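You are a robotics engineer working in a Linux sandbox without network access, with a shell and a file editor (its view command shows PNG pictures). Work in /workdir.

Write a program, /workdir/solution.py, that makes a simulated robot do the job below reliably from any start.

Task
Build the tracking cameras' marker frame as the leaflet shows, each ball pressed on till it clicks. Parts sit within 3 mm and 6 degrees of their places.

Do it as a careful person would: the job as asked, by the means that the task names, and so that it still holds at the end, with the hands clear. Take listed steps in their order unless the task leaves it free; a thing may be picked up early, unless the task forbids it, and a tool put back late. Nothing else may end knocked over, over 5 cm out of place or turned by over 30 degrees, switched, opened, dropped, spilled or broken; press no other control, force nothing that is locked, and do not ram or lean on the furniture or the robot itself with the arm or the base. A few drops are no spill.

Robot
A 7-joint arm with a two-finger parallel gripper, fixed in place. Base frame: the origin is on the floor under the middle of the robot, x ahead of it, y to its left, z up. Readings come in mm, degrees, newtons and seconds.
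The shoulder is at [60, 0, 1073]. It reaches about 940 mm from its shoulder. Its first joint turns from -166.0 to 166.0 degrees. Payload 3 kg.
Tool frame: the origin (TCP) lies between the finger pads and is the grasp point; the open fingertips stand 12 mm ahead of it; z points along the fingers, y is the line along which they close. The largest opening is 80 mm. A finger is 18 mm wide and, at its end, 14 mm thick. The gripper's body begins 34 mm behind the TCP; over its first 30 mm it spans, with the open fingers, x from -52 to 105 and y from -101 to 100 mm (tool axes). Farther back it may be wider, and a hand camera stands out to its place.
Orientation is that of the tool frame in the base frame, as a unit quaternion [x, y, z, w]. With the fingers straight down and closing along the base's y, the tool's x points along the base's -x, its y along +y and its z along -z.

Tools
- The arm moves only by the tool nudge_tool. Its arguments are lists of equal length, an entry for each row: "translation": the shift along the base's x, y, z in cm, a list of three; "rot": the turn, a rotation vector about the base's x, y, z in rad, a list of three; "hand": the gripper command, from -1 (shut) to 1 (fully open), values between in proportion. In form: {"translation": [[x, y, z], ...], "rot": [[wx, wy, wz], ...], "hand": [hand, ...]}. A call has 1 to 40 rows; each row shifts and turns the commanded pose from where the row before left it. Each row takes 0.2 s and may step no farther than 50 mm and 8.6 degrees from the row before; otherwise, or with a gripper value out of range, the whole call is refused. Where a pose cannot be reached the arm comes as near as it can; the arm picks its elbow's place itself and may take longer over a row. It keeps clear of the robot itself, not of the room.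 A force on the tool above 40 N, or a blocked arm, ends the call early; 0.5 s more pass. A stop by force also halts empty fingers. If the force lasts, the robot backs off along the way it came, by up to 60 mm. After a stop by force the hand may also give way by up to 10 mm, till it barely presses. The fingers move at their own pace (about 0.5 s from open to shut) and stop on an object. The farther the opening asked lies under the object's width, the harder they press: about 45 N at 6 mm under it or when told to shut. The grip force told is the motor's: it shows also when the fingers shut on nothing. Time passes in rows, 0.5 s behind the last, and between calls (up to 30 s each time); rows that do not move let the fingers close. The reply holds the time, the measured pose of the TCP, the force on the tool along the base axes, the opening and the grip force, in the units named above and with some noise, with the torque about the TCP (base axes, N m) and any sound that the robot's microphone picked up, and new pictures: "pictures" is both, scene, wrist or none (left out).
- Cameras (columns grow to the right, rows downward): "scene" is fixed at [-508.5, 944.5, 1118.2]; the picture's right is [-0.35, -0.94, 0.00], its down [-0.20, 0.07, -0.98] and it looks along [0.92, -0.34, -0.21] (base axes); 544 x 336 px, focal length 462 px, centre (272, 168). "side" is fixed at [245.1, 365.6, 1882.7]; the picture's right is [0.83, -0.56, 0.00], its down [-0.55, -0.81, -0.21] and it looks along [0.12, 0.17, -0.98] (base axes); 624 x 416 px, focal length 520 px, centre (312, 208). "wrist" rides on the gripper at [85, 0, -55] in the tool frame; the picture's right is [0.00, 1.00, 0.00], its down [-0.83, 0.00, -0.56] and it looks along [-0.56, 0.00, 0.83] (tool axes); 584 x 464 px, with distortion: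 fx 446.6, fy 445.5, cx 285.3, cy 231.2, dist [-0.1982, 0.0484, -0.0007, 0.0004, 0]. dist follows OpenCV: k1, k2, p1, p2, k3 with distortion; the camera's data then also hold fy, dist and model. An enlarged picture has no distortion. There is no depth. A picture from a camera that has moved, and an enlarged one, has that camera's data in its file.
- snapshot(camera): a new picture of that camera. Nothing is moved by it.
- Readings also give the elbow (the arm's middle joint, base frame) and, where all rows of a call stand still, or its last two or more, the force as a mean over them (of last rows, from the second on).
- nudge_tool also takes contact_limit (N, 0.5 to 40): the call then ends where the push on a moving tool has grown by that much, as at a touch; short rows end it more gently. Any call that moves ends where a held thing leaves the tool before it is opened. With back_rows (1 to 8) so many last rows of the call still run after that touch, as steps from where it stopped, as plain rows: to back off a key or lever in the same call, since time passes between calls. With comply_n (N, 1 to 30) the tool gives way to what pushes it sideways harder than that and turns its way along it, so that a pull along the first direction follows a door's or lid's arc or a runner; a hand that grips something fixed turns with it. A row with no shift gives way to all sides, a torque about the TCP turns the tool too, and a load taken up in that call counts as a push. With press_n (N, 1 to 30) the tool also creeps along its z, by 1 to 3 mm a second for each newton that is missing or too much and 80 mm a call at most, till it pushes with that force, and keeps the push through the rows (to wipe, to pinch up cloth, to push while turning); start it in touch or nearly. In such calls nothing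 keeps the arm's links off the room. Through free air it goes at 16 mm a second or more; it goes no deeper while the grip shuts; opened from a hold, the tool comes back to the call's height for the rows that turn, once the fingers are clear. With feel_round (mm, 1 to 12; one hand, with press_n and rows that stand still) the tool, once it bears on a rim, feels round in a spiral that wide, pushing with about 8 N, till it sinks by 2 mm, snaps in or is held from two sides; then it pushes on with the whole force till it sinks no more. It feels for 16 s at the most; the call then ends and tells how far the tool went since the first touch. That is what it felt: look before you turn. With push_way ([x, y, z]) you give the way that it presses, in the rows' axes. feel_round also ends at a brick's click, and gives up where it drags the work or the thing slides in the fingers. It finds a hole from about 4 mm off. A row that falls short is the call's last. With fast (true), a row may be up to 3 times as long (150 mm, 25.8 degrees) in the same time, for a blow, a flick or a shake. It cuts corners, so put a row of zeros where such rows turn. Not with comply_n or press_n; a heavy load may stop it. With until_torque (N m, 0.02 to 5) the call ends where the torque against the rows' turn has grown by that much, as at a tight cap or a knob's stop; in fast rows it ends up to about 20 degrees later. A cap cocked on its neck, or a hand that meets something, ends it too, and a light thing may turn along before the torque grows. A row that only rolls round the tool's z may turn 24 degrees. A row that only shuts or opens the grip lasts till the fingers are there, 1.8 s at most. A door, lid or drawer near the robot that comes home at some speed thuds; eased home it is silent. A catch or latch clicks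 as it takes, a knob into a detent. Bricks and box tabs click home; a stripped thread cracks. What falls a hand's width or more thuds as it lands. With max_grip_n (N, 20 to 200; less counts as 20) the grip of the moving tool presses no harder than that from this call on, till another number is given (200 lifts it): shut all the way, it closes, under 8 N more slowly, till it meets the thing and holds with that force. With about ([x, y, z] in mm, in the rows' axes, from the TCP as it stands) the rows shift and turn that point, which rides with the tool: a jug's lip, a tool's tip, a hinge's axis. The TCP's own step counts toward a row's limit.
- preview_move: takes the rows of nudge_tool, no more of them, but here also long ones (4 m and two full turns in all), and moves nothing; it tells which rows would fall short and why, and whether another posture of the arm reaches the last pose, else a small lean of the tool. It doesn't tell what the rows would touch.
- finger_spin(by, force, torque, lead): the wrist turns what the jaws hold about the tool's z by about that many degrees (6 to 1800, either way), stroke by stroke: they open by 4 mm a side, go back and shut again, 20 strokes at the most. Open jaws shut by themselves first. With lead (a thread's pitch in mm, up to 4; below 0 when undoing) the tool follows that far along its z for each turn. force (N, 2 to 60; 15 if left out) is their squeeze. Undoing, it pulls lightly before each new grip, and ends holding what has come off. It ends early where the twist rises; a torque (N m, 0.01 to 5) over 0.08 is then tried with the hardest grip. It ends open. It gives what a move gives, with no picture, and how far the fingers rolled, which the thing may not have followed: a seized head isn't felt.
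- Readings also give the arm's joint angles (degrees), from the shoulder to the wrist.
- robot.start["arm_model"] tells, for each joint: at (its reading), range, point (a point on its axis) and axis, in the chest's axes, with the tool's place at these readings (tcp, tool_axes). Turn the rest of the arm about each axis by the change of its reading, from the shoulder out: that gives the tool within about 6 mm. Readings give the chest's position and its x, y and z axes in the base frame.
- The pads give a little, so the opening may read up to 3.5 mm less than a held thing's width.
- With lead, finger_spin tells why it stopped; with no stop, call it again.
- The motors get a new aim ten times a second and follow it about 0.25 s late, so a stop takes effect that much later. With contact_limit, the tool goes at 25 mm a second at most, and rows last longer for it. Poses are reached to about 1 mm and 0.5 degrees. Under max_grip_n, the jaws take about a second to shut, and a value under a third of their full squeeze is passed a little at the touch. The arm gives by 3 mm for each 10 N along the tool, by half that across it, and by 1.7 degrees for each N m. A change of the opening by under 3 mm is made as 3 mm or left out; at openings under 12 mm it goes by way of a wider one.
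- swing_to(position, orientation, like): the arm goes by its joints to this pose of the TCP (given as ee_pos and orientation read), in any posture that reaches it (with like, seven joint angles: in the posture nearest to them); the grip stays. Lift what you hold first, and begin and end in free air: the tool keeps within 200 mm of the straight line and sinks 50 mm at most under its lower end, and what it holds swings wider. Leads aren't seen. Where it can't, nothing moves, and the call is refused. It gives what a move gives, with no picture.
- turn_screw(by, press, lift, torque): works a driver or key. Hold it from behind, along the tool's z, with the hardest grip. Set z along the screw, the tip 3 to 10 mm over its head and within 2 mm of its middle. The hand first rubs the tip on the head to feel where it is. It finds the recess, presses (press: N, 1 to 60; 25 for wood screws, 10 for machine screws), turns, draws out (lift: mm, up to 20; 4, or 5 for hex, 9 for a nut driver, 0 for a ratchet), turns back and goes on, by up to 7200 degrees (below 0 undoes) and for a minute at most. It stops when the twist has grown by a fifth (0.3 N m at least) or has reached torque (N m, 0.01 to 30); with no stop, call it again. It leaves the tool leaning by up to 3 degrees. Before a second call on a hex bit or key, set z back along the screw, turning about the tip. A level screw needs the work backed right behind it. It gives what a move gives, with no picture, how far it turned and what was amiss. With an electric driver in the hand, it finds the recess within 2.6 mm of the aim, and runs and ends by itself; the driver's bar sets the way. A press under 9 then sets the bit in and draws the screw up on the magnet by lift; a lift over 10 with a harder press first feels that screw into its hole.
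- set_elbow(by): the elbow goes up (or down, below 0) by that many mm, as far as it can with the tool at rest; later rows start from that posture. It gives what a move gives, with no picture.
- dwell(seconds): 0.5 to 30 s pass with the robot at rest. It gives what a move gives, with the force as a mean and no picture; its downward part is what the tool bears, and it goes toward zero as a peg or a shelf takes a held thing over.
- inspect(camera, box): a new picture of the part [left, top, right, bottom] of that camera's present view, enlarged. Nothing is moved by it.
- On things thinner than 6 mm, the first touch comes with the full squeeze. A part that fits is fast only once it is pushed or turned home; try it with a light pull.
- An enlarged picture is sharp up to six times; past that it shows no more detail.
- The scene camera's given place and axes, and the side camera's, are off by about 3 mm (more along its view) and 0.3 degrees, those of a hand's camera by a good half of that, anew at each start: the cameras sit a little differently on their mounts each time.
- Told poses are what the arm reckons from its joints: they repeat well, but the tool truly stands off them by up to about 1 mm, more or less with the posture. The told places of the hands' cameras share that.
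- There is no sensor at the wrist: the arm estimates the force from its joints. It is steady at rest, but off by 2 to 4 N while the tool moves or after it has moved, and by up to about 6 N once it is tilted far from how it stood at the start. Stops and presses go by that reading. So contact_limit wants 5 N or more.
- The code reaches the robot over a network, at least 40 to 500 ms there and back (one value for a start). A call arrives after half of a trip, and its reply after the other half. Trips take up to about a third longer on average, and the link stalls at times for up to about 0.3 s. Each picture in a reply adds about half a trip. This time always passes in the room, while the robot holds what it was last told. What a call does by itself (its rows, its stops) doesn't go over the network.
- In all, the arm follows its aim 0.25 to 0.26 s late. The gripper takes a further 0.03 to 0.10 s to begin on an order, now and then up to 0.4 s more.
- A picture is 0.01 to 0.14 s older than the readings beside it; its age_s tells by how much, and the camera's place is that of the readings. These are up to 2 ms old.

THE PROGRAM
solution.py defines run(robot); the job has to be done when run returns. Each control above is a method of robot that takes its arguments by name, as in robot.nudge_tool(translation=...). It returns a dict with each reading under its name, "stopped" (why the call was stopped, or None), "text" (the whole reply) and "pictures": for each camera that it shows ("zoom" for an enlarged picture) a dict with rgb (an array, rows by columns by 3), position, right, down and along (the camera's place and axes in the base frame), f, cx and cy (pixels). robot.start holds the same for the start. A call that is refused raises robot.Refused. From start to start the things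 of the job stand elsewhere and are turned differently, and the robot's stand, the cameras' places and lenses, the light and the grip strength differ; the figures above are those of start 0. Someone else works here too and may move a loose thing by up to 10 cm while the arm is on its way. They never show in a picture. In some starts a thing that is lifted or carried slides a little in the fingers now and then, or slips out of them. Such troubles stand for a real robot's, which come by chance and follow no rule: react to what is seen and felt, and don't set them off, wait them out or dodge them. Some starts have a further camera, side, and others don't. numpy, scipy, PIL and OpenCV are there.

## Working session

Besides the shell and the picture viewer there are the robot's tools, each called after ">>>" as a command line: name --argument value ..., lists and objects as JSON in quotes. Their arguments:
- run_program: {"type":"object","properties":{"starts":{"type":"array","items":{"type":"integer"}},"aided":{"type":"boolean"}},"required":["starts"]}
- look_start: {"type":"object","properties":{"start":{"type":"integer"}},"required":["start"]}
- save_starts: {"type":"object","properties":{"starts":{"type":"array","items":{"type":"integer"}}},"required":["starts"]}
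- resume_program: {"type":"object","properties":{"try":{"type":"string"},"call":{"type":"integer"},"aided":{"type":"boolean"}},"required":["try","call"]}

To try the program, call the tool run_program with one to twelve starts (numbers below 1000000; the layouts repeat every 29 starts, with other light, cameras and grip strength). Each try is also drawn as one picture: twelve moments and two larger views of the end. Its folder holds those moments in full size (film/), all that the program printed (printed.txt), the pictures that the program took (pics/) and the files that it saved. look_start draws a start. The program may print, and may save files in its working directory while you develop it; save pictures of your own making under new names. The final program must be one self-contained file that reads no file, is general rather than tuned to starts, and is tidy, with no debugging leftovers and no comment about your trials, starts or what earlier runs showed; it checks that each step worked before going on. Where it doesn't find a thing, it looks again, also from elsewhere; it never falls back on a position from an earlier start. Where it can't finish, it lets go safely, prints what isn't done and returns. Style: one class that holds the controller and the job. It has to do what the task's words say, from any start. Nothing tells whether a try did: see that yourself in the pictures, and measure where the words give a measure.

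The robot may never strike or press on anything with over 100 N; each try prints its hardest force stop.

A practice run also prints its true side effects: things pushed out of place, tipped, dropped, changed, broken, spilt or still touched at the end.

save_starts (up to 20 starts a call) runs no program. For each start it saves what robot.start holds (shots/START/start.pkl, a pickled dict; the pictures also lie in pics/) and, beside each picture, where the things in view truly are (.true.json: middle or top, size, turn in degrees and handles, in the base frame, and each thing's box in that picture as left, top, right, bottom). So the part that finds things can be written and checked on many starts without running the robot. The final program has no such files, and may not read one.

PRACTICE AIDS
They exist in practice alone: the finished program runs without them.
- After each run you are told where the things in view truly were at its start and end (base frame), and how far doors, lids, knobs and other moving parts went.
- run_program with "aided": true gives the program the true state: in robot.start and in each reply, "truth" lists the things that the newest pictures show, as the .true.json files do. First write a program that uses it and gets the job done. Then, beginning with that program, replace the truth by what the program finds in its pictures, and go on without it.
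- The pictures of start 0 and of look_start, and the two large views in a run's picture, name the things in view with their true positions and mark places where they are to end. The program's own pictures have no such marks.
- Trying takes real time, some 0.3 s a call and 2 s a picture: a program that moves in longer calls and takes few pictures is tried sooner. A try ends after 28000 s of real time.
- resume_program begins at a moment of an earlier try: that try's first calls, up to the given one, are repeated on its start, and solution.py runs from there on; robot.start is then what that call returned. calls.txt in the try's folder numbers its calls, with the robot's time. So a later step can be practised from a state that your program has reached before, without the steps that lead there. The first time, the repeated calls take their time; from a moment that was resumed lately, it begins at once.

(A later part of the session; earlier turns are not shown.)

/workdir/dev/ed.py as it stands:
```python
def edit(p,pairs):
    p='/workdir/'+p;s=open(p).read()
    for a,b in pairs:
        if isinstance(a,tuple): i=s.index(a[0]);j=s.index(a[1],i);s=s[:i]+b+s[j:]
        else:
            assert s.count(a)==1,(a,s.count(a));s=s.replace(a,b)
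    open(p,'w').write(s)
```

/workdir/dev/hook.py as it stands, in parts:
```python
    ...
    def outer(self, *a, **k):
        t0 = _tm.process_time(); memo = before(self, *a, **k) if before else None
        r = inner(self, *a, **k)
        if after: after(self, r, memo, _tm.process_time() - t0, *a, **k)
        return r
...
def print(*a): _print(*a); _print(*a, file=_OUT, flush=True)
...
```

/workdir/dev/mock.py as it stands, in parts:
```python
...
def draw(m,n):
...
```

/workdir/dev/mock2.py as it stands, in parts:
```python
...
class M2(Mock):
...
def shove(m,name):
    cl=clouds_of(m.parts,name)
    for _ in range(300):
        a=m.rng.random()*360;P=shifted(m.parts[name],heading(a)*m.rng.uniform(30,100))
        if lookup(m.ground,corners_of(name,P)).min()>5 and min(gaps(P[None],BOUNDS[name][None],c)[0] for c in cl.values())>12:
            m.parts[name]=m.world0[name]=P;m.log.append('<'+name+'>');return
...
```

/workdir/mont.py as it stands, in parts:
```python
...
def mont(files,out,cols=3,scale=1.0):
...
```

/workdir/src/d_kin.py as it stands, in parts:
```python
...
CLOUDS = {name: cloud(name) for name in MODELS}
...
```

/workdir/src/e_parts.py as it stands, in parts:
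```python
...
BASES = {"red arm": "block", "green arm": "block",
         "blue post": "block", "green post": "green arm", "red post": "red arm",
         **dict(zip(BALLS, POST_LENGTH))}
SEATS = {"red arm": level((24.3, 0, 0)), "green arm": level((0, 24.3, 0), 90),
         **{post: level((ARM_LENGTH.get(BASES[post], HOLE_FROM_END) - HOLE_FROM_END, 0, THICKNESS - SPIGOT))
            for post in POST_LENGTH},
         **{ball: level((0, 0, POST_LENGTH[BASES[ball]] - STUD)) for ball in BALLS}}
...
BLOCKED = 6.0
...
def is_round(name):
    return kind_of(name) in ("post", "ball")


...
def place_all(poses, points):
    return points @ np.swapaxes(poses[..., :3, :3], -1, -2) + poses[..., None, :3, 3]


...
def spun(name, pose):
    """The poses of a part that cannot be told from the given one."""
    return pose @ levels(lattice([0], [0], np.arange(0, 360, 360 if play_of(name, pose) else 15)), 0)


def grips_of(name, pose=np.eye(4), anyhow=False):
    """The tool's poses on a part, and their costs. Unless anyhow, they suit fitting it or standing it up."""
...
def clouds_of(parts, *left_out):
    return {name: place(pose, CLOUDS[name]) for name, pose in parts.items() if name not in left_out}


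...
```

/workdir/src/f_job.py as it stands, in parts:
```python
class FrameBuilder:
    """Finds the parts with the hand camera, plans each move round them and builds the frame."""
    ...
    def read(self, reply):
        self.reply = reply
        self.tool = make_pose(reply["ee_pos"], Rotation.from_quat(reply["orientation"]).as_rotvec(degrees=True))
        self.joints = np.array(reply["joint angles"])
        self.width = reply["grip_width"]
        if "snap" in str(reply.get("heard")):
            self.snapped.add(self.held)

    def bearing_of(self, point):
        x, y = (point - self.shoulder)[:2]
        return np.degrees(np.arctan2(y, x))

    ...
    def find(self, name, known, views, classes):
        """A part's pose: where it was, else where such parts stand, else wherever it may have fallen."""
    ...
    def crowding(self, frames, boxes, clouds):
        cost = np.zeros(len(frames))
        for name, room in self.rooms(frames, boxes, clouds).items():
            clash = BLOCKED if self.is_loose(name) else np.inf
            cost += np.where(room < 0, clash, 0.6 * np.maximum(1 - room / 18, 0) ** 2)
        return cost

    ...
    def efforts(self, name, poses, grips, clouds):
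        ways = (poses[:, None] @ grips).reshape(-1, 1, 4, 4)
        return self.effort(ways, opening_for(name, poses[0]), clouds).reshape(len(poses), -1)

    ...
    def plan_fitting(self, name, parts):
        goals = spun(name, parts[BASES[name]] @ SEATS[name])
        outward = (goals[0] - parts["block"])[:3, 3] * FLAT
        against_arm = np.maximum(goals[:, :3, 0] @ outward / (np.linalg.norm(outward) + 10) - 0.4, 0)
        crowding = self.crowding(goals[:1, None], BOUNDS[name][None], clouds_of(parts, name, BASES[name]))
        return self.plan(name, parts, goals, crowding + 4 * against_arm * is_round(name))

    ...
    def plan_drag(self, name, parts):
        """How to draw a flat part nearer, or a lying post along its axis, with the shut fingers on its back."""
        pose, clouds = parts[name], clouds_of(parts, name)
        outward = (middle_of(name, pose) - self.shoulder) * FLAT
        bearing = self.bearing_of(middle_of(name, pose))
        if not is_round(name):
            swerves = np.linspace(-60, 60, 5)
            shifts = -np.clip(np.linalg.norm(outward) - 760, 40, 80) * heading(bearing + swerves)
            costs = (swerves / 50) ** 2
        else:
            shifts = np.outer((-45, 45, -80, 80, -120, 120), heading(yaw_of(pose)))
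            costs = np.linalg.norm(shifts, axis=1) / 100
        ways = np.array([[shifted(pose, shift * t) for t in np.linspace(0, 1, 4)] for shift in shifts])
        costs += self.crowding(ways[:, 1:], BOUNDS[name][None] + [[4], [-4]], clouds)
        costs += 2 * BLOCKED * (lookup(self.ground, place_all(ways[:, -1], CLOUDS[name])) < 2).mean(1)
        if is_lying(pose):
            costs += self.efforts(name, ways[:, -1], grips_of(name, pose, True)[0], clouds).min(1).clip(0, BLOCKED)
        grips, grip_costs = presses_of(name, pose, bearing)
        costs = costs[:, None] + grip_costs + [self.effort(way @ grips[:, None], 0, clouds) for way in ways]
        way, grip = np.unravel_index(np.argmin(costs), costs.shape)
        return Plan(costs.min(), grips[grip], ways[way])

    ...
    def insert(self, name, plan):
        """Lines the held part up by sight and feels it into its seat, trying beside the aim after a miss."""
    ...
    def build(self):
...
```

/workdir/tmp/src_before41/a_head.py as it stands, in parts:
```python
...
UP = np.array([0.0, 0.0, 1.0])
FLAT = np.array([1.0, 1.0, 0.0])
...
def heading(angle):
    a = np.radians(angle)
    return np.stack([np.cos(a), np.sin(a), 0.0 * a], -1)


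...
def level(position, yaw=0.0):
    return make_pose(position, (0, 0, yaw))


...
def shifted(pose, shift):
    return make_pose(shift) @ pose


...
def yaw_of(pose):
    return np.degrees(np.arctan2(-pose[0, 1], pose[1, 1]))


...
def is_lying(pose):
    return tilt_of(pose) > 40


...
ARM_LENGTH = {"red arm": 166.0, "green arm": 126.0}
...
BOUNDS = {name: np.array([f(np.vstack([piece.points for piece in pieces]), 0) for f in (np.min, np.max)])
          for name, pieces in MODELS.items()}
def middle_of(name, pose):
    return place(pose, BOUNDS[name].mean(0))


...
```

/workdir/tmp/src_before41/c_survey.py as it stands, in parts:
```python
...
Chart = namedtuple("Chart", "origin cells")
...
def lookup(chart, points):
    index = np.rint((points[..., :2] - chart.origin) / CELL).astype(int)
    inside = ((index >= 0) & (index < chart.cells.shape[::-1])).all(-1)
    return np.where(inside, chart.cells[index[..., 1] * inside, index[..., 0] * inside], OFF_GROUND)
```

View /workdir/runs/043_start180/film.png

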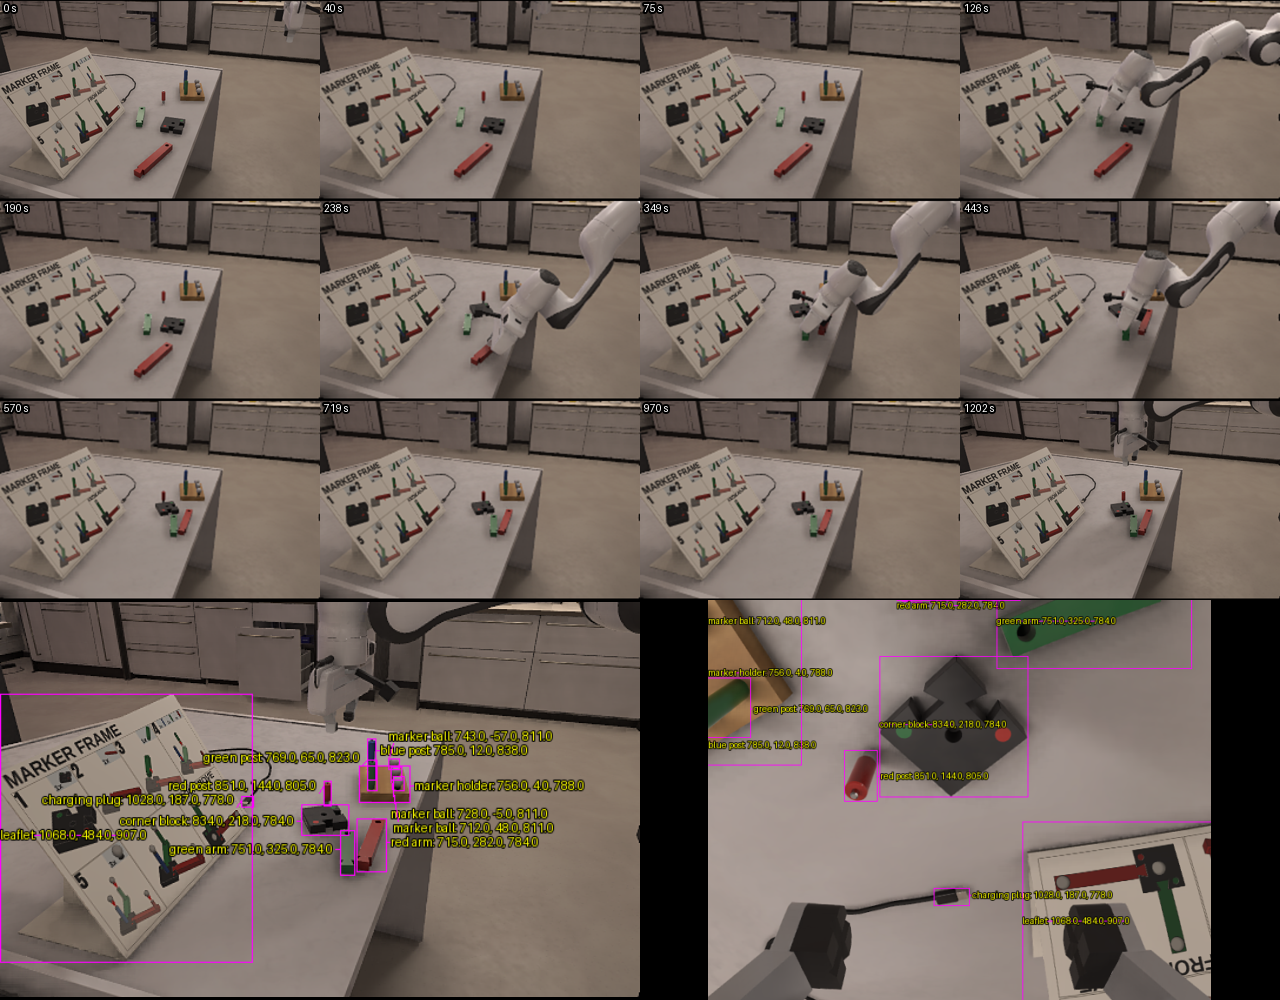

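```bash
cd /workdir; for d in runs/*_start6 runs/*_start35 runs/*_start93 runs/*_start122 runs/*_start151; do [ -f $d/trace.txt ] || continue; echo == $d; grep -E "SITE|PARK|DRAG|TAKE|Setback|built|fitted" $d/trace.txt | cut -c1-170 | head -16; done | tail -100; cat dev/mock.py
```

```text
[81 p22] TAKE ('block',) () cost 22.6 cpu 0.0 grip [25.46 25.46 15.  ] tilt 0 [751.3  324.25] 94 -> [811.3  224.25] 124
[125 p25] PARK ('red arm',) (False,) cost inf cpu 0.4 grip [32.  0. 16.] tilt -10 [726.55 451.34] 72 -> [686.55 471.34] -48
[125 p25] DRAG red arm
[125 p25] TAKE ('red arm',) () cost 1.1 cpu 0.0 grip [83.12 -0.21 33.6 ] tilt 35 [726.55 451.34] 72 -> [695.9  377.44] 72
[176 p34] SITE () () cost 15.8 cpu 12.4 grip [25.46 25.46 15.  ] tilt 0 [807.43 224.06] 125 -> [807.43 224.06] 125
[176 p34] PARK ('green arm',) (False,) cost inf cpu 0.5 grip [32.  0. 16.] tilt -10 [872.94 362.77] -73 -> [672.94 202.77] 87
[176 p34] DRAG green arm
[176 p34] TAKE ('green arm',) () cost 2.6 cpu 0.0 grip [63.01  0.24 33.6 ] tilt 35 [872.94 362.77] -73 -> [811.68 414.22] -73
[244 p43] SITE () () cost 21.0 cpu 14.9 grip [25.46 25.46 15.  ] tilt 0 [807.54 223.9 ] 125 -> [807.54 243.9 ] 125
[244 p43] TAKE ('block',) () cost 21.0 cpu 0.0 grip [25.46 25.46 15.  ] tilt 0 [807.54 223.9 ] 125 -> [807.54 243.9 ] 125
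[292 p46] PARK ('red arm',) (False,) cost 9.3 cpu 0.3 grip [102.8   0.   16. ] tilt -10 [746.43 543.87] -107 -> [786.43 383.87] 133
[292 p46] TAKE ('red arm',) () cost 9.3 cpu 0.0 grip [102.8   0.   16. ] tilt -10 [746.43 543.87] -107 -> [786.43 383.87] 133
[334 p49] PARK ('green arm',) (False,) cost inf cpu 0.4 grip [32.  0. 16.] tilt -10 [826.13 407.34] -72 -> [766.13 167.34] -52
Setback: the green arm cannot be reached.
[360 p57] SITE () () cost 16.4 cpu 12.5 grip [25.46 25.46 15.  ] tilt 0 [803.67 242.62] 124 -> [803.67 242.62] 124
== runs/024_start35
[81 p22] SITE () () cost 22.5 cpu 14.9 grip [25.46 25.46 15.  ] tilt 0 [751.05 325.49] 95 -> [811.05 225.49] 125
[81 p22] DRAG green arm
[81 p22] TAKE ('green arm',) () cost 2.5 cpu 0.0 grip [31.51  0.24 33.6 ] tilt 35 [873.52 364.45] -73 -> [822.19 303.09] -73
[149 p31] SITE () () cost 26.4 cpu 15.2 grip [25.46 25.46 15.  ] tilt 0 [750.89 325.67] 95 -> [730.89 225.67] -55
[149 p31] TAKE ('block',) () cost 26.4 cpu 0.0 grip [25.46 25.46 15.  ] tilt 0 [750.89 325.67] 95 -> [730.89 225.67] -55
[198 p34] SITE () () cost 25.4 cpu 15.3 grip [25.46 25.46 15.  ] tilt 0 [731.78 223.77] -51 -> [731.78 223.77] -51
[198 p34] PARK ('red arm',) () cost 3.8 cpu 0.9 grip [32.  0. 16.] tilt -10 [722.98 434.07] 74 -> [702.98 314.07] 94
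[198 p34] DRAG red arm
[198 p34] TAKE ('red arm',) () cost 0.7 cpu 0.0 grip [83.12 -0.21 33.6 ] tilt 35 [722.98 434.07] 74 -> [691.47 360.53] 74
[260 p43] SITE () () cost 21.0 cpu 14.1 grip [25.46 25.46 15.  ] tilt 0 [731.81 224.21] -51 -> [731.81 224.21] -51
[260 p43] PARK ('green arm',) () cost inf cpu 0.7 grip [32.  0. 16.] tilt -10 [837.18 322.67] -61 -> [797.18 342.67] -161
[260 p43] DRAG green arm
[260 p43] TAKE ('green arm',) () cost 0.9 cpu 0.0 grip [63.14  0.2  33.6 ] tilt 35 [837.18 322.67] -61 -> [758.84 338.86] -61
Setback: the green arm lies the other way round.
[313 p52] SITE () () cost 21.2 cpu 12.6 grip [25.46 25.46 15.  ] tilt 0 [732.42 224.28] -51 -> [732.42 224.28] -51
[313 p52] PARK ('green arm',) () cost inf cpu 0.6 grip [32.  0. 16.] tilt -10 [900.04 212.35] 119 -> [ 780.04 -127.65] -121
== runs/029_start93
[80 p22] SITE () () cost 23.6 cpu 20.1 grip [25.46 25.46 15.  ] tilt 0 [754.19 323.16] 94 -> [814.19 223.16] 124
[80 p22] TAKE ('block',) () cost 23.6 cpu 0.0 grip [25.46 25.46 15.  ] tilt 0 [754.19 323.16] 94 -> [814.19 223.16] 124
[133 p25] PARK ('red arm',) () cost 9.0 cpu 0.4 grip [150.   0.  16.] tilt -10 [778.09 608.4 ] -107 -> [698.09 568.4 ] -87
[133 p25] DRAG red arm
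[133 p25] TAKE ('red arm',) () cost 1.1 cpu 0.0 grip [82.88  0.21 33.6 ] tilt 35 [778.09 608.4 ] -107 -> [747.23 534.59] -107
[178 p34] SITE () () cost 21.6 cpu 20.9 grip [25.46 25.46 15.  ] tilt 0 [813.91 219.63] 123 -> [813.91 219.63] 123
[178 p34] PARK ('red arm',) () cost 7.6 cpu 0.5 grip [126.4   0.   16. ] tilt -10 [753.67 549.2 ] -107 -> [693.67 569.2 ] -87
[178 p34] DRAG red arm
[178 p34] TAKE ('red arm',) () cost 0.4 cpu 0.0 grip [81.28  3.34 33.07] tilt 20 [753.67 549.2 ] -107 -> [729.34 496.83] -107
[248 p43] SITE () () cost 19.1 cpu 17.4 grip [25.46 25.46 15.  ] tilt 0 [813.57 219.57] 123 -> [813.57 239.57] 123
[248 p43] DRAG green arm
[248 p43] TAKE ('green arm',) () cost 2.7 cpu 0.0 grip [63.01  0.24 33.6 ] tilt 35 [876.93 360.77] -73 -> [815.83 412.42] -73
[316 p52] SITE () () cost 16.5 cpu 16.7 grip [25.46 25.46 15.  ] tilt 0 [815.94 218.93] 124 -> [815.94 218.93] 124
[316 p52] PARK ('green arm',) () cost inf cpu 0.5 grip [32.  0. 16.] tilt -10 [825.44 394.37] -73 -> [685.44 194.37] 87
[316 p52] DRAG green arm
[316 p52] TAKE ('green arm',) () cost 1.2 cpu 0.0 grip [63.08  0.23 33.6 ] tilt 35 [825.44 394.37] -73 -> [746.02 403.99] -73
== runs/033_start93
[78 p22] SITE () () cost 23.5 cpu 17.2 grip [25.46 25.46 15.  ] tilt 0 [754.22 323.21] 94 -> [814.22 223.21] 124
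[78 p22] DRAG green arm
[78 p22] TAKE ('green arm',) () cost 2.6 cpu 0.0 grip [31.51  0.24 33.6 ] tilt 35 [876.1  360.22] -73 -> [824.44 299.13] -73
[148 p31] SITE () () cost 30.0 cpu 20.1 grip [25.46 25.46 15.  ] tilt 0 [754.56 322.93] 94 -> [714.56 282.93] -101
[148 p31] TAKE ('block',) () cost 30.0 cpu 0.0 grip [25.46 25.46 15.  ] tilt 0 [754.56 322.93] 94 -> [714.56 282.93] -101
[202 p34] SITE () () cost 27.2 cpu 17.0 grip [25.46 25.46 15.  ] tilt 0 [719.86 287.65] -108 -> [739.86 207.65] -48
[202 p34] TAKE ('block',) () cost 27.2 cpu 0.0 grip [25.46 25.46 15.  ] tilt 0 [719.86 287.65] -108 -> [739.86 207.65] -48
[247 p37] SITE () () cost 25.6 cpu 14.6 grip [25.46 25.46 15.  ] tilt 0 [739.23 210.82] -52 -> [739.23 210.82] -52
[247 p37] PARK ('red arm',) () cost 5.2 cpu 0.8 grip [150.   0.  16.] tilt -10 [778.61 607.53] -107 -> [698.61 447.53] -87
[247 p37] DRAG red arm
[247 p37] TAKE ('red arm',) () cost 1.1 cpu 0.0 grip [82.88  0.21 33.6 ] tilt 35 [778.61 607.53] -107 -> [747.69 533.75] -107
[310 p46] SITE () () cost 25.3 cpu 16.3 grip [25.46 25.46 15.  ] tilt 0 [740.37 208.2 ] -52 -> [740.37 208.2 ] -52
[310 p46] PARK ('red arm',) () cost 3.9 cpu 0.8 grip [126.4   0.   16. ] tilt -10 [762.02 569.5 ] -106 -> [702.02 449.5 ] -86
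[310 p46] DRAG red arm
[310 p46] TAKE ('red arm',) () cost 0.7 cpu 0.0 grip [80.24  2.55 33.07] tilt 20 [762.02 569.5 ] -106 -> [730.51 499.29] -106
[378 p55] SITE () () cost 25.3 cpu 17.2 grip [25.46 25.46 15.  ] tilt 0 [739.06 208.06] -52 -> [719.06 288.06] -97
== runs/032_start122
[89 p22] SITE () () cost 23.5 cpu 20.8 grip [25.46 25.46 15.  ] tilt 0 [751.78 324.16] 95 -> [811.78 224.16] 125
[89 p22] TAKE ('block',) () cost 23.5 cpu 0.0 grip [25.46 25.46 15.  ] tilt 0 [751.78 324.16] 95 -> [811.78 224.16] 125
[144 p25] PARK ('red arm',) () cost 8.9 cpu 0.6 grip [150.   0.  16.] tilt -10 [777.91 611.09] -107 -> [797.91 351.09] 133
[144 p25] DRAG red arm
[144 p25] TAKE ('red arm',) () cost 1.2 cpu 0.0 grip [82.88  0.21 33.6 ] tilt 35 [777.91 611.09] -107 -> [747.25 537.2 ] -107
[197 p34] SITE () () cost 21.6 cpu 19.4 grip [25.46 25.46 15.  ] tilt 0 [808.5  222.48] 124 -> [808.5  222.48] 124
[197 p34] PARK ('red arm',) () cost 7.2 cpu 0.6 grip [102.8   0.   16. ] tilt -10 [750.6  548.34] -107 -> [810.6  328.34] 133
[197 p34] DRAG red arm
[197 p34] TAKE ('red arm',) () cost 0.4 cpu 0.0 grip [81.3   3.35 33.07] tilt 20 [750.6  548.34] -107 -> [727.44 498.36] -107
[271 p43] SITE () () cost 17.3 cpu 19.0 grip [25.46 25.46 15.  ] tilt 0 [809.28 222.35] 123 -> [809.28 222.35] 123
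[271 p43] PARK ('green arm',) () cost inf cpu 0.6 grip [32.  0. 16.] tilt -10 [876.78 363.6 ] -73 -> [716.78 203.6 ] 107
[271 p43] DRAG green arm
[271 p43] TAKE ('green arm',) () cost 2.7 cpu 0.0 grip [63.01  0.24 33.6 ] tilt 35 [876.78 363.6 ] -73 -> [815.53 415.05] -73
[348 p52] SITE () () cost 15.9 cpu 16.8 grip [25.46 25.46 15.  ] tilt 0 [809.12 221.8 ] 123 -> [809.12 221.8 ] 123
[348 p52] PARK ('green arm',) () cost inf cpu 0.5 grip [32.  0. 16.] tilt -10 [826.86 408.69] -71 -> [826.86 308.69] 129
[348 p52] DRAG green arm
== runs/036_start151
[73 p22] SITE () () cost 23.7 cpu 16.4 grip [25.46 25.46 15.  ] tilt 0 [754.36 324.08] 94 -> [814.36 224.08] 124
[73 p22] TAKE ('block',) () cost 23.7 cpu 0.0 grip [25.46 25.46 15.  ] tilt 0 [754.36 324.08] 94 -> [814.36 224.08] 124
[120 p25] PARK ('red arm',) () cost 4.2 cpu 0.8 grip [150.   0.  16.] tilt -10 [778.85 609.29] -107 -> [698.85 349.29] -87
[120 p25] DRAG red arm
[120 p25] TAKE ('red arm',) () cost 1.2 cpu 0.0 grip [82.88  0.21 33.6 ] tilt 35 [778.85 609.29] -107 -> [748.01 535.47] -107
[164 p34] SITE () () cost 21.7 cpu 19.0 grip [25.46 25.46 15.  ] tilt 0 [814.05 223.86] 124 -> [814.05 223.86] 124
[164 p34] PARK ('red arm',) () cost 2.8 cpu 1.0 grip [126.4   0.   16. ] tilt -10 [756.45 555.9 ] -107 -> [696.45 335.9 ] -87
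[164 p34] TAKE ('red arm',) () cost 2.8 cpu 0.0 grip [126.4   0.   16. ] tilt -10 [756.45 555.9 ] -107 -> [696.45 335.9 ] -87
[222 p37] PARK ('green arm',) () cost inf cpu 0.5 grip [32.  0. 16.] tilt -10 [877.62 361.96] -73 -> [717.62 441.96] -53
[222 p37] DRAG green arm
[222 p37] TAKE ('green arm',) () cost 2.7 cpu 0.0 grip [63.01  0.24 33.6 ] tilt 35 [877.62 361.96] -73 -> [816.48 413.55] -73
[264 p46] SITE () () cost 15.1 cpu 15.9 grip [25.46 25.46 15.  ] tilt 0 [814.52 223.99] 124 -> [814.52 223.99] 124
[264 p46] PARK ('green arm',) () cost inf cpu 0.4 grip [32.  0. 16.] tilt -10 [821.7  411.29] -72 -> [721.7  431.29] -52
[264 p46] DRAG green arm
[264 p46] TAKE ('green arm',) () cost 0.8 cpu 0.0 grip [63.08  0.23 33.6 ] tilt 35 [821.7  411.29] -72 -> [742.11 419.35] -72
[326 p55] SITE () () cost 16.9 cpu 15.4 grip [25.46 25.46 15.  ] tilt 0 [814.34 223.71] 124 -> [814.34 203.71] 124
from off import *
import traceback
WS=pickle.load(open('/workdir/tmp/worlds.pkl','rb'))
right_way_round=lambda v,n,p:p
FrameBuilder.approach.__globals__["right_way_round"]=right_way_round
class Robot:
    class Refused(Exception): pass
class Mock(FrameBuilder):
    def __init__(s,n,seed=None):
        r=Robot();r.start=pickle.load(open(f'/workdir/shots/{n}/start.pkl','rb'));super().__init__(r)
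        table,parts,g=WS[n][:3];s.table=774.;s.ground=Chart(*g);s.log=[];s.world0=None
        s.parts={k:shifted(p,(774-table)*UP) for k,p in parts.items()}
        if BALLS[0] not in s.parts:
            H=s.parts['holder']
            if place(np.linalg.inv(H),s.parts['blue post'][:3,3])[1]<0: H=H@level((0,0,0),180)
            for b,x in zip(BALLS,(-55,0,55)): s.parts[b]=H@make_pose((x,-30,22))
        s.calibrated=s.surveyed=True;s.world0=dict(s.parts);s.top=0
    def survey(s): s.log.append('S');s.surveyed=True;s.sited=False;s.set_opening(80.)
    def follow(s,way,**k):
        for p in way:
            sw=np.arange(-70,71,2.);q,sp=joint_angles(p[None],s.shoulder,sw)
            ok=(sp[0]>0)&(q[0]>JOINT_LOW-[60,5,12,22,12,40,10]).all(1)&(q[0]<JOINT_HIGH+[60,5,12,8,12,12,10]).all(1)
            d=np.where(ok,np.abs(q[0]-s.joints).sum(1),np.inf)
            if d.min()>200: s.log.append('SHORT');s.aim=s.tool;return False
            s.joints=q[0][d.argmin()];s.tool=s.aim=p
        return True
    def swing(s,t,j): s.tool=s.aim=t;s.joints=j;s.top=max(s.top,(t@s.grip)[2,3]-774 if s.held else 0);return True
    def set_opening(s,o): s.opening=o;s.width=o or s.w
    def approach(s,n,p,o): s.w=KINDS[kind_of(n)].width*(o>0);s.log.append(f'{n[:7].replace(" ","")}:{p.cost:.1f}/t{np.degrees(np.arcsin(p.grip[2,0])):.0f}');return super().approach(n,p,o)
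    def look(s):
        if s.held: s.parts[s.held]=s.tool@s.grip
    def locate(s,*a,**k): pass

    def examine(s,n): s.astray.discard(n)
    def measure_grip(s,v): pass
    def trim(s,g): s.steer(g)
    def sink(s,d,give,step=0): d=d if s.held else min(d,5);s.rise(-d);return d
    def press_home(s,goal): s.rise(-s.height_over(goal));return True
    def set_down(s,spot): s.log.append('PARK'+'lie'*bool(is_lying(spot))+'top'*bool(spot[2,3]>790 and not is_lying(spot)));n=s.held;super().set_down(spot);s.parts[n]=spot
    def drag(s,n,p): s.log.append('DRAG');super().drag(n,p)
    fall=None
    def insert(s,n,p):
        if n==s.fall:
            s.fall=None;s.held=None;s.astray.add(n);cl=clouds_of(s.parts,n)
            for _ in range(200):
                t=s.rng.random();c=p.way[0][:3,3]*t+p.way[-1][:3,3]*(1-t)+s.rng.normal(size=3)*50
                P=level((*c[:2],774),s.rng.random()*360)@resting(n,0,LYING[n])
                if lookup(s.ground,corners_of(n,P)).min()>0 and min(gaps(P[None],BOUNDS[n][None],c)[0] for c in cl.values())>0: break
            s.parts[n]=P;s.log=[f'gap{min(gaps(P[None],BOUNDS[n][None],c)[0] for c in cl.values()):.0f}'];s.world0[n]=P;s.left_to_do=lambda:[n]*(n not in s.built);raise RuntimeError('fell '+n)
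        super().insert(n,p)
    def back_off(s): s.held=None;s.rise(60)
def draw(m,n):
    c=m.world0['block'][:2,3];k=0.42;px=lambda P:np.round(((P[:,:2]-c)*[k,-k]+190)).astype('i4')
    X,Y=np.meshgrid(np.arange(380),np.arange(380));im=np.where((lookup(m.ground,np.dstack([(X-190)/k+c[0],(190-Y)/k+c[1]]))>0)[...,None],235,150).repeat(3,2).astype('u1')
    col=lambda n:{'red':(0,0,220),'green':(0,160,0),'blue':(220,0,0),'holder':(60,150,210),'block':(50,50,50)}.get(n.split()[0],(120,120,120))
    for W,fill in((m.world0,0),(m.parts,1)):
        for nm,p in W.items():
            h=cv2.convexHull(px(corners_of(nm,p)))
            cv2.fillConvexPoly(im,h,col(nm)) if fill and nm in('block',*BASES) else cv2.polylines(im,[h],True,col(nm),1)
    cv2.circle(im,tuple(map(int,px(m.shoulder[None])[0])),int(800*k),(0,200,200),1);cv2.putText(im,str(n),(5,20),0,0.7,(255,0,255),2);return im
def one(n):
    k,n=divmod(n,100);m=Mock(n);t=time.time();m.rng=np.random.default_rng(k*100+n)
    if k: m.fall=list(BASES)[2+(k+n)%6]
    import io,contextlib;o=io.StringIO()
    with contextlib.redirect_stdout(o):
        try: m.build()
        except Exception: print(traceback.format_exc())
    print(n,f'{time.time()-t:.0f}s top{m.top:.0f}',' '.join(m.log),o.getvalue().replace('\n',' '),flush=True);return draw(m,n)
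if __name__=='__main__':
    from multiprocessing import Pool
    with Pool(2) as P: ims=P.map(one,[int(a) for a in sys.argv[1:]] or sorted(WS),1)
    mont(ims,'/workdir/tmp/a.png',5,0.8)
```

```bash
cd /workdir; for d in runs/032_start122 runs/036_start151; do echo == $d; grep -E "SITE|DRAG|TAKE|Setback|built|fitted" $d/trace.txt | cut -c1-150 | sed -n 8,40p; done; cat > dev/t180.py <<'EOF'
import sys, glob, pickle, numpy as np
src = ''.join(open(f).read() for f in sorted(glob.glob('/workdir/src/[a-f]_*.py')))
exec(src)
np.set_printoptions(precision=1, suppress=True, linewidth=200)
D = pickle.load(open('/workdir/runs/043_start180/log.pkl', 'rb')); W = D['worlds']
def load(k):
    class R: start = W[0][3]
    b = FrameBuilder(R); b.table, b.parts, b.ground = W[k][0], dict(W[k][1]), Chart(*W[k][2]); return b
if __name__ == '__main__':
  for k in (1, 2, 4, 5, 6, 8):
    b = load(k); print('world', k, {n: (b.parts[n][:2, 3], round(yaw_of(b.parts[n]))) for n in ('block', *ARM_LENGTH)})
    parts = dict(b.parts)
    for name, base in BASES.items():
        clouds = clouds_of(parts, name); grips = grips_of(name)[0]
        take = b.efforts(name, spun(name, parts[name]), grips, clouds).min(0); put = b.efforts(name, spun(name, parts[base] @ SEATS[name]), grips, clouds).min(0)
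        if name in ARM_LENGTH: print('  ', name, 'take', take, '\n          put', put)
        else: print('  ', name, round(b.plan_fitting(name, parts).cost, 1), end='')
        parts[name] = parts[base] @ SEATS[name]
    print()
EOF
python dev/t180.py
```

```text
== runs/032_start122
[271 p43] SITE () () cost 17.3 cpu 19.0 grip [25.46 25.46 15.  ] tilt 0 [809.28 222.35] 123 -> [809.28 222.35] 123
[271 p43] DRAG green arm
[271 p43] TAKE ('green arm',) () cost 2.7 cpu 0.0 grip [63.01  0.24 33.6 ] tilt 35 [876.78 363.6 ] -73 -> [815.53 415.05] -73
[348 p52] SITE () () cost 15.9 cpu 16.8 grip [25.46 25.46 15.  ] tilt 0 [809.12 221.8 ] 123 -> [809.12 221.8 ] 123
[348 p52] DRAG green arm
[348 p52] TAKE ('green arm',) () cost 0.8 cpu 0.0 grip [63.08  0.23 33.6 ] tilt 35 [826.86 408.69] -71 -> [747.31 417.15] -71
[424 p61] SITE () () cost 25.5 cpu 22.0 grip [25.46 25.46 15.  ] tilt 0 [808.88 222.16] 124 -> [728.88 242.16] -56
[424 p61] DRAG green arm
[424 p61] TAKE ('green arm',) () cost 0.6 cpu 0.0 grip [64.54  3.42 33.07] tilt 20 [751.44 415.53] -64 -> [727.45 379.25] -64
[501 p70] SITE () () cost 23.2 cpu 17.5 grip [25.46 25.46 15.  ] tilt 0 [809.53 222.38] 123 -> [809.53 222.38] 123
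Setback: the green arm cannot be reached.
[543 p78] SITE () () cost 28.1 cpu 17.4 grip [25.46 25.46 15.  ] tilt 0 [809.55 222.3 ] 123 -> [809.55 222.3 ] 123
Setback: the green arm cannot be reached.
[584 p86] SITE () () cost 32.7 cpu 16.9 grip [25.46 25.46 15.  ] tilt 0 [808.23 222.14] 123 -> [828.23 202.14] 123
[584 p86] TAKE ('green arm',) () cost 1.6 cpu 0.0 grip [63.2  0.  16. ] tilt 10 [726.75 379.95] -64 -> [686.75 299.95] -84
[649 p89] SITE () () cost 10.3 cpu 16.4 grip [25.46 25.46 15.  ] tilt 0 [808.23 222.14] 123 -> [808.23 222.14] 123
[649 p89] TAKE ('red arm',) () cost 2.4 cpu 0.0 grip [54.  0. 16.] tilt 22 [726.04 492.39] -107 -> [794.83 242.41] 123
[745 p95] TAKE ('green arm',) () cost 1.5 cpu 0.0 grip [42.  0. 16.] tilt 0 [686.75 299.95] -84 -> [790.12 208.97] -147
[818 p101] TAKE ('blue post',) () cost 0.1 cpu 0.0 grip [ 0.  0. 89.] tilt 10 [784.53  13.2 ] -43 -> [810.96 222.48] -27
[889 p107] TAKE ('green post',) () cost 0.0 cpu 0.0 grip [ 0.  0. 59.] tilt 10 [771.05  65.11] -43 -> [696.79 148.03] -42
[955 p113] TAKE ('red post',) () cost 0.8 cpu 0.0 grip [ 0.  0. 34.] tilt 10 [850.47 143.26] -30 -> [713.84 369.77] -57
[1023 p119] TAKE ('first ball',) () cost 0.8 cpu 0.0 grip [ 0.   0.  18.5] tilt 10 [727.98  -5.06] -58 -> [810.6  222.45] -27
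[1099 p125] TAKE ('second ball',) () cost 0.6 cpu 0.0 grip [ 0.   0.  18.5] tilt 10 [712.03  46.99] -73 -> [696.93 148.03] -56
[1160 p131] TAKE ('third ball',) () cost 0.8 cpu 0.0 grip [ 0.   0.  18.5] tilt 10 [743.14 -57.43] -58 -> [713.97 370.1 ] -57
The frame is built.
== runs/036_start151
[222 p37] TAKE ('green arm',) () cost 2.7 cpu 0.0 grip [63.01  0.24 33.6 ] tilt 35 [877.62 361.96] -73 -> [816.48 413.55] -73
[264 p46] SITE () () cost 15.1 cpu 15.9 grip [25.46 25.46 15.  ] tilt 0 [814.52 223.99] 124 -> [814.52 223.99] 124
[264 p46] DRAG green arm
[264 p46] TAKE ('green arm',) () cost 0.8 cpu 0.0 grip [63.08  0.23 33.6 ] tilt 35 [821.7  411.29] -72 -> [742.11 419.35] -72
[326 p55] SITE () () cost 16.9 cpu 15.4 grip [25.46 25.46 15.  ] tilt 0 [814.34 223.71] 124 -> [814.34 203.71] 124
[326 p55] TAKE ('block',) () cost 16.9 cpu 0.0 grip [25.46 25.46 15.  ] tilt 0 [814.34 223.71] 124 -> [814.34 203.71] 124
[372 p58] DRAG green arm
[372 p58] TAKE ('green arm',) () cost 0.1 cpu 0.0 grip [64.44  3.47 33.07] tilt 20 [748.67 418.78] -66 -> [712.2  400.34] -66
[416 p67] SITE () () cost 18.8 cpu 17.1 grip [25.46 25.46 15.  ] tilt 0 [814.17 205.18] 125 -> [834.17 225.18] 125
[416 p67] TAKE ('block',) () cost 18.8 cpu 0.0 grip [25.46 25.46 15.  ] tilt 0 [814.17 205.18] 125 -> [834.17 225.18] 125
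[463 p70] DRAG green arm
[463 p70] TAKE ('green arm',) () cost 1.7 cpu 0.0 grip [64.56  3.42 33.07] tilt 20 [721.25 404.18] -64 -> [687.79 426.1 ] -64
[506 p79] SITE () () cost 15.5 cpu 15.9 grip [25.46 25.46 15.  ] tilt 0 [833.06 223.72] 124 -> [833.06 203.72] 109
[506 p79] TAKE ('block',) () cost 15.5 cpu 0.0 grip [25.46 25.46 15.  ] tilt 0 [833.06 223.72] 124 -> [833.06 203.72] 109
[552 p82] TAKE ('red arm',) () cost 1.9 cpu 0.0 grip [66.  0. 16.] tilt 10 [697.08 334.3 ] -87 -> [824.91 227.88] 111
[610 p88] TAKE ('green arm',) () cost 2.0 cpu 0.0 grip [42.  0. 16.] tilt -10 [689.15 425.84] -64 -> [810.33 195.94] -159
[677 p96] TAKE ('blue post',) () cost 0.2 cpu 0.0 grip [ 0.  0. 89.] tilt 10 [786.34  11.69] -29 -> [833.26 204.95] 6
[726 p102] TAKE ('green post',) () cost 0.0 cpu 0.0 grip [ 0.  0. 59.] tilt 10 [770.79  64.51] -29 -> [706.12 155.83] -39
[777 p108] TAKE ('red post',) () cost 3.0 cpu 0.0 grip [ 0.  0. 42.] tilt 30 [852.79 142.81] 75 -> [769.21 369.09] -9
[840 p114] TAKE ('first ball',) () cost 0.9 cpu 0.0 grip [ 0.   0.  18.5] tilt 10 [712.23  46.49] -44 -> [833.47 205.1 ] 6
[897 p120] TAKE ('second ball',) () cost 0.6 cpu 0.0 grip [ 0.   0.  18.5] tilt 10 [728.07  -6.05] 106 -> [707.23 155.74] 111
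[953 p126] TAKE ('third ball',) () cost 0.9 cpu 0.0 grip [ 0.   0.  18.5] tilt 10 [742.99 -57.22] -14 -> [770.02 368.94] 21
The frame is built.
world 1 {'block': (array([754.6, 324.9]), 94), 'red arm': (array([779.8, 605.1]), -107), 'green arm': (array([877.4, 358.1]), -73)}
   red arm take [inf inf inf inf inf inf inf inf inf inf inf inf] 
          put [0.4 0.9 inf inf 0.5 1.1 inf inf 0.7 inf inf inf]
   green arm take [inf inf inf inf inf inf inf inf inf inf inf inf] 
          put [0.1 0.  0.1 0.4 0.  0.  0.  0.3 0.  0.  0.1 0.3]
   blue post 0.1   green post 0.0   red post 1.5   first ball 0.7   second ball 0.6   third ball 1.8
world 2 {'block': (array([754.4, 325.4]), 94), 'red arm': (array([778.2, 610.5]), -107), 'green arm': (array([829.2, 406.2]), -72)}
   red arm take [inf inf inf inf inf inf inf inf inf inf inf inf] 
          put [0.4 0.9 inf inf 0.5 1.2 inf inf 0.7 inf inf inf]
   green arm take [inf inf inf inf inf inf inf inf inf inf inf inf] 
          put [0.1 0.  0.1 0.4 0.  0.  0.  0.3 0.  0.  0.1 0.3]
   blue post 0.1   green post 0.0   red post 1.5   first ball 0.7   second ball 0.6   third ball 1.8
world 4 {'block': (array([836.4, 223. ]), 124), 'red arm': (array([712. , 365.3]), -87), 'green arm': (array([764.3, 418.7]), -74)}
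   red arm take [1.3 0.8 0.3 0.1 1.1 0.6 0.3 0.  1.  0.5 0.2 0. ] 
          put [inf 6.8 6.5 6.4 7.1 6.6 6.4 6.3 6.9 6.5 6.3 6.2]
   green arm take [inf inf inf inf inf inf inf 7.2 inf inf inf 7.1] 
          put [7.  6.5 6.5 7.1 6.6 0.8 0.8 6.8 0.7 0.6 6.4 6.8]
   blue post 0.3   green post 0.0   red post 1.2   first ball 1.1   second ball 0.6   third ball 0.9
world 5 {'block': (array([835.9, 222.6]), 139), 'red arm': (array([712.5, 365.9]), -87), 'green arm': (array([734.7, 386.4]), -74)}
   red arm take [7.2 6.6 6.2 6.  7.1 6.6 6.2 6.  7.  6.5 6.2 6. ] 
          put [1.4 0.6 0.4 0.6 6.5 6.1 6.  6.  6.3 6.  6.  6. ]
   green arm take [6.8 6.3 6.1 6.  6.7 6.3 6.  6.  6.6 6.2 6.  6. ] 
          put [8.9 7.7 7.7 7.8 7.9 7.6 7.6 2.1 7.6 7.5 1.9 7.4]
   blue post 0.3   green post 0.0   red post 1.4   first ball 1.1   second ball 0.7   third ball 0.8
world 6 {'block': (array([816.3, 203.7]), 125), 'red arm': (array([712.3, 365. ]), -87), 'green arm': (array([734.4, 385.9]), -74)}
   red arm take [7.2 6.6 6.2 6.  7.1 6.6 6.2 6.  7.  6.5 6.2 6. ] 
          put [6.6 0.6 0.4 0.5 0.7 0.4 0.4 0.4 6.  0.6 6.  6. ]
   green arm take [6.8 6.3 6.1 6.  6.6 6.3 6.  6.  6.5 6.2 6.  6. ] 
          put [0.8 0.8 6.6 7.  0.8 6.5 6.5 6.9 6.6 6.5 6.6 6.9]
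   blue post 0.1   green post 0.0   red post 1.6   first ball 0.8   second ball 0.7   third ball 0.8
world 8 {'block': (array([835.7, 204. ]), 125), 'red arm': (array([712.2, 365.2]), -87), 'green arm': (array([734.3, 385.8]), -74)}
   red arm take [7.2 6.6 6.2 6.  7.1 6.6 6.2 6.  7.  6.5 6.2 6. ] 
          put [ 7.1  6.6  0.4  0.5 12.7  6.5  6.1  6.   6.7  6.2  6.1  6. ]
   green arm take [6.8 6.3 6.1 6.  6.6 6.3 6.  6.  1.1 0.7 0.5 0.5] 
          put [6.9 1.1 1.  6.9 0.9 0.7 6.6 6.9 0.9 6.7 6.8 7.1]
   blue post 0.2   green post 0.0   red post 3.5   first ball 1.0   second ball 0.6   third ball 0.8
```

```bash
cd /workdir; cat dev/off.py | head -30; python - <<'EOF'
import sys
sys.path.insert(0,'dev')
from ed import edit
import shutil; shutil.copytree('src','tmp/src_043')
edit('src/f_job.py', [
('''        """How to draw a flat part nearer, or a lying post along its axis, with the shut fingers on its back."""
        pose, clouds = parts[name], clouds_of(parts, name)
        outward = (middle_of(name, pose) - self.shoulder) * FLAT
        bearing = self.bearing_of(middle_of(name, pose))
        if not is_round(name):
            swerves = np.linspace(-60, 60, 5)
            shifts = -np.clip(np.linalg.norm(outward) - 760, 40, 80) * heading(bearing + swerves)
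            costs = (swerves / 50) ** 2
        else:
            shifts = np.outer((-45, 45, -80, 80, -120, 120), heading(yaw_of(pose)))
            costs = np.linalg.norm(shifts, axis=1) / 100
        ways = np.array([[shifted(pose, shift * t) for t in np.linspace(0, 1, 4)] for shift in shifts])
        costs += self.crowding(ways[:, 1:], BOUNDS[name][None] + [[4], [-4]], clouds)
        costs += 2 * BLOCKED * (lookup(self.ground, place_all(ways[:, -1], CLOUDS[name])) < 2).mean(1)
        if is_lying(pose):
            costs += self.efforts(name, ways[:, -1], grips_of(name, pose, True)[0], clouds).min(1).clip(0, BLOCKED)
''', '''        """How to draw a part along its length, or a flat one nearer, with the shut fingers on its back."""
        pose, clouds = parts[name], clouds_of(parts, name)
        outward = (middle_of(name, pose) - self.shoulder) * FLAT
        bearing = self.bearing_of(middle_of(name, pose))
        shifts = np.outer((-45, 45, -80, 80, -120, 120), heading(yaw_of(pose)))
        ends = np.array([shifted(pose, shift) for shift in shifts])
        costs = self.efforts(name, ends, grips_of(name, pose, is_lying(pose))[0], clouds).min(1).clip(0, BLOCKED)
        costs += np.linalg.norm(shifts, axis=1) / 100
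        if not is_round(name):
            swerves = np.linspace(-60, 60, 5)
            pulls = -np.clip(np.linalg.norm(outward) - 760, 40, 80) * heading(bearing + swerves)
            shifts, costs = np.concatenate([shifts, pulls]), np.concatenate([costs, (swerves / 50) ** 2])
        ways = np.array([[shifted(pose, shift * t) for t in np.linspace(0, 1, 4)] for shift in shifts])
        costs += self.crowding(ways[:, 1:], BOUNDS[name][None] + [[4], [-4]], clouds)
        costs += 2 * BLOCKED * (lookup(self.ground, place_all(ways[:, -1], CLOUDS[name])) < 2).mean(1)
        # Two arms that lie side by side leave the fingers no room to take either.
        arms = {arm: points for arm, points in clouds.items() if arm in ARM_LENGTH}
        costs += self.crowding(ways[:, -1:], BOUNDS[name][None] + [(0, -24, 0), (0, 24, 0)], arms).clip(0, BLOCKED)
'''),
])
EOF
cat > dev/mock3.py <<'EOF'
"""Layout runs with sloppy drags and slides. args: k*100+layout, or wK for a logged world of 043_start180"""
from mock2 import *
W180=pickle.load(open('/workdir/runs/043_start180/log.pkl','rb'))['worlds']
class M3(M2):
    def drag(s,n,p):
        P=s.parts[n]; super().drag(n,p); d=(p.way[-1]-p.way[0])[:3,3]; c=(p.way[0]@p.grip)[:3,3]*FLAT
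        s.log[-1]+=f'>{d[0]:.0f},{d[1]:.0f}'
        if not is_round(n): s.parts[n]=level(c+d*s.rng.uniform(.65,1)+s.rng.normal(size=3)*3*FLAT,s.rng.normal()*5)@level(-c)@P
    def slide_block(s,p):
        super().slide_block(p); s.parts['block']=s.parts['block']@level(s.rng.normal(size=3)*1.5*FLAT,s.rng.normal()*1.5)
        s.log[-1]+='@%.0f,%.0f,%.0f'%(*s.parts['block'][:2,3],yaw_of(s.parts['block']))
def three(a):
    w=a.startswith('w'); k,n=divmod(int(a.lstrip('w')),100); m=M3(6 if w else n); t=time.time(); m.rng=np.random.default_rng(int(a.lstrip('w'))); m.surveyed=False
    if w:
        T,P,g=W180[n][:3]; m.parts={k_:shifted(p,(774-T)*UP) for k_,p in P.items()}; m.ground=Chart(*g); m.world0=dict(m.parts)
    elif k>=30: shove(m,os.environ.get('WHO') or ['block','red arm','green arm','red post'][(k+n)%4])
    o=io.StringIO()
    with contextlib.redirect_stdout(o):
        try: m.build()
        except Exception: print(traceback.format_exc()[-350:])
    out=o.getvalue(); log=' '.join(m.log); log=log[:log.find('bluepo')] if 'bluepo' in log else log
    print(a,'OK' if 'is built' in out else 'FAIL',f'{time.time()-t:.0f}s',log[:600],'|',out.count('Setback'),set(l[9:] for l in out.split('\n') if 'Setback' in l) or '', 'Trace' in out and out[-400:] or '',flush=True);return draw(m,a)
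if __name__=='__main__':
    from multiprocessing import Pool
    with Pool(2) as P: ims=P.map(three,sys.argv[1:],1)
    mont(ims,'/workdir/tmp/a.png',5,0.8)
EOF
./build.sh; cd dev; timeout 560 python mock3.py w4 w5 w6 w8 w1 w101
```

```text
import sys,pickle,json,glob,numpy as np,cv2,time
sys.path[:0]=['/workdir','/workdir/dev']
from mont import mont
from plan import truth
from pio import load
for f in sorted(glob.glob('/workdir/src/[a-f]_*.py')): exec(compile(open(f).read(),f,'exec'))
np.set_printoptions(precision=2,suppress=True,linewidth=170)
NOM=np.eye(4);NOM[:3,:3]=Rotation.from_matrix(np.array([[0,1,0],[-0.8265,0,-0.563],[-0.563,0,0.8265]]).T).as_matrix();NOM[:3,3]=[85,0,-55]
def cam_of(p):
    c=make_pose(p['position']);c[:3,:3]=Rotation.from_matrix(np.column_stack([p['right'],p['down'],p['along']])).as_matrix();return c
def tool_of(p): return cam_of(p)@np.linalg.inv(NOM)
def tpose(t):
    P=level([*t['centre'][:2],t['foot_top_z'][0]],t['yaw'])
    if t['name'] in ARM_LENGTH: P=P@make_pose((-ARM_LENGTH[t['name']]/2,0,0))
    return P
def tworld(things):
    w={};k=0
    for t in things:
        n={'corner block':'block','marker holder':'holder'}.get(t['name'],t['name'])
        if n=='marker ball': n=BALLS[min(k,2)];k+=1
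        if n in MODELS: w[n]=tpose(t)
    return w
def show(view,items=(),others={},k=1):
    im=np.clip(view.image[...,::-1]*170,0,255).astype('u1');im=cv2.resize(im,None,fx=k,fy=k,interpolation=cv2.INTER_CUBIC)
    for name,pose in items:
        for tone,pts,nm in contours(view,name,pose,{a:b for a,b in others.items() if a!=name}):
            px,dep=project(view,place(pose,pts));off,h=find_edges(view,tone,place(pose,pts),nm,0.7)
            for p,o,hh,dd in zip(px,off,h,dep):
                ok=hh>0.03 and abs(o)*dd/view.focal<2.5*max(.15,.5*dd/view.focal)
                cv2.circle(im,tuple(np.round(((p+.5)*k-.5)*8).astype(int)),8,(0,255,255) if ok else (255,0,255),-1,cv2.LINE_AA,3)
1933 solution.py
w4 OK 40s S block:29.1/t0@817,203,126 redarm:1.6/t10 DRAG greena:6.8/t20>-12,43 S greena:3.4/t22 PARK greena:2.0/t0  | 0  
w5 OK 78s S S DRAG greena:2.5/t20>-33,115 S redarm:0.7/t10 greena:2.9/t10  | 1 {'the green arm cannot be reached.'} 
w8 OK 98s S S S block:33.0/t18@857,367,156 DRAG greena:2.4/t20>-32,116 S block:19.2/t18@798,225,124 redarm:1.0/t10 greena:1.9/t10  | 2 {'the green arm cannot be reached.'} 
w6 OK 153s S block:30.8/t0@835,204,111 S block:32.7/t18@856,361,156 S S S S DRAG greena:2.5/t20>35,-115 S block:20.4/t18@839,321,138 redarm:2.3/t22 greena:1.7/t10  | 5 {'the green arm cannot be reached.'} 
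w1 OK 163s S DRAG greena:2.7/t35>-61,52 S block:27.4/t0@814,223,122 DRAG redarm:1.1/t35>-31,-74 S redarm:3.1/t-10 PARK DRAG greena:1.0/t35>-79,10 S block:24.8/t0@817,202,137 DRAG greena:1.5/t20>-38,27 S redarm:1.1/t10 greena:3.1/t0  | 0  
w101 OK 199s S DRAG greena:2.7/t35>-61,52 S block:31.0/t0@734,246,-26 DRAG redarm:1.1/t35>-31,-74 S DRAG redarm:0.4/t20>-24,-52 S block:26.6/t0@732,245,-55 DRAG greena:1.1/t35>-48,-64 S DRAG greena:1.9/t20>-31,25 S redarm:2.5/t22 greena:2.6/t0  | 0  
```

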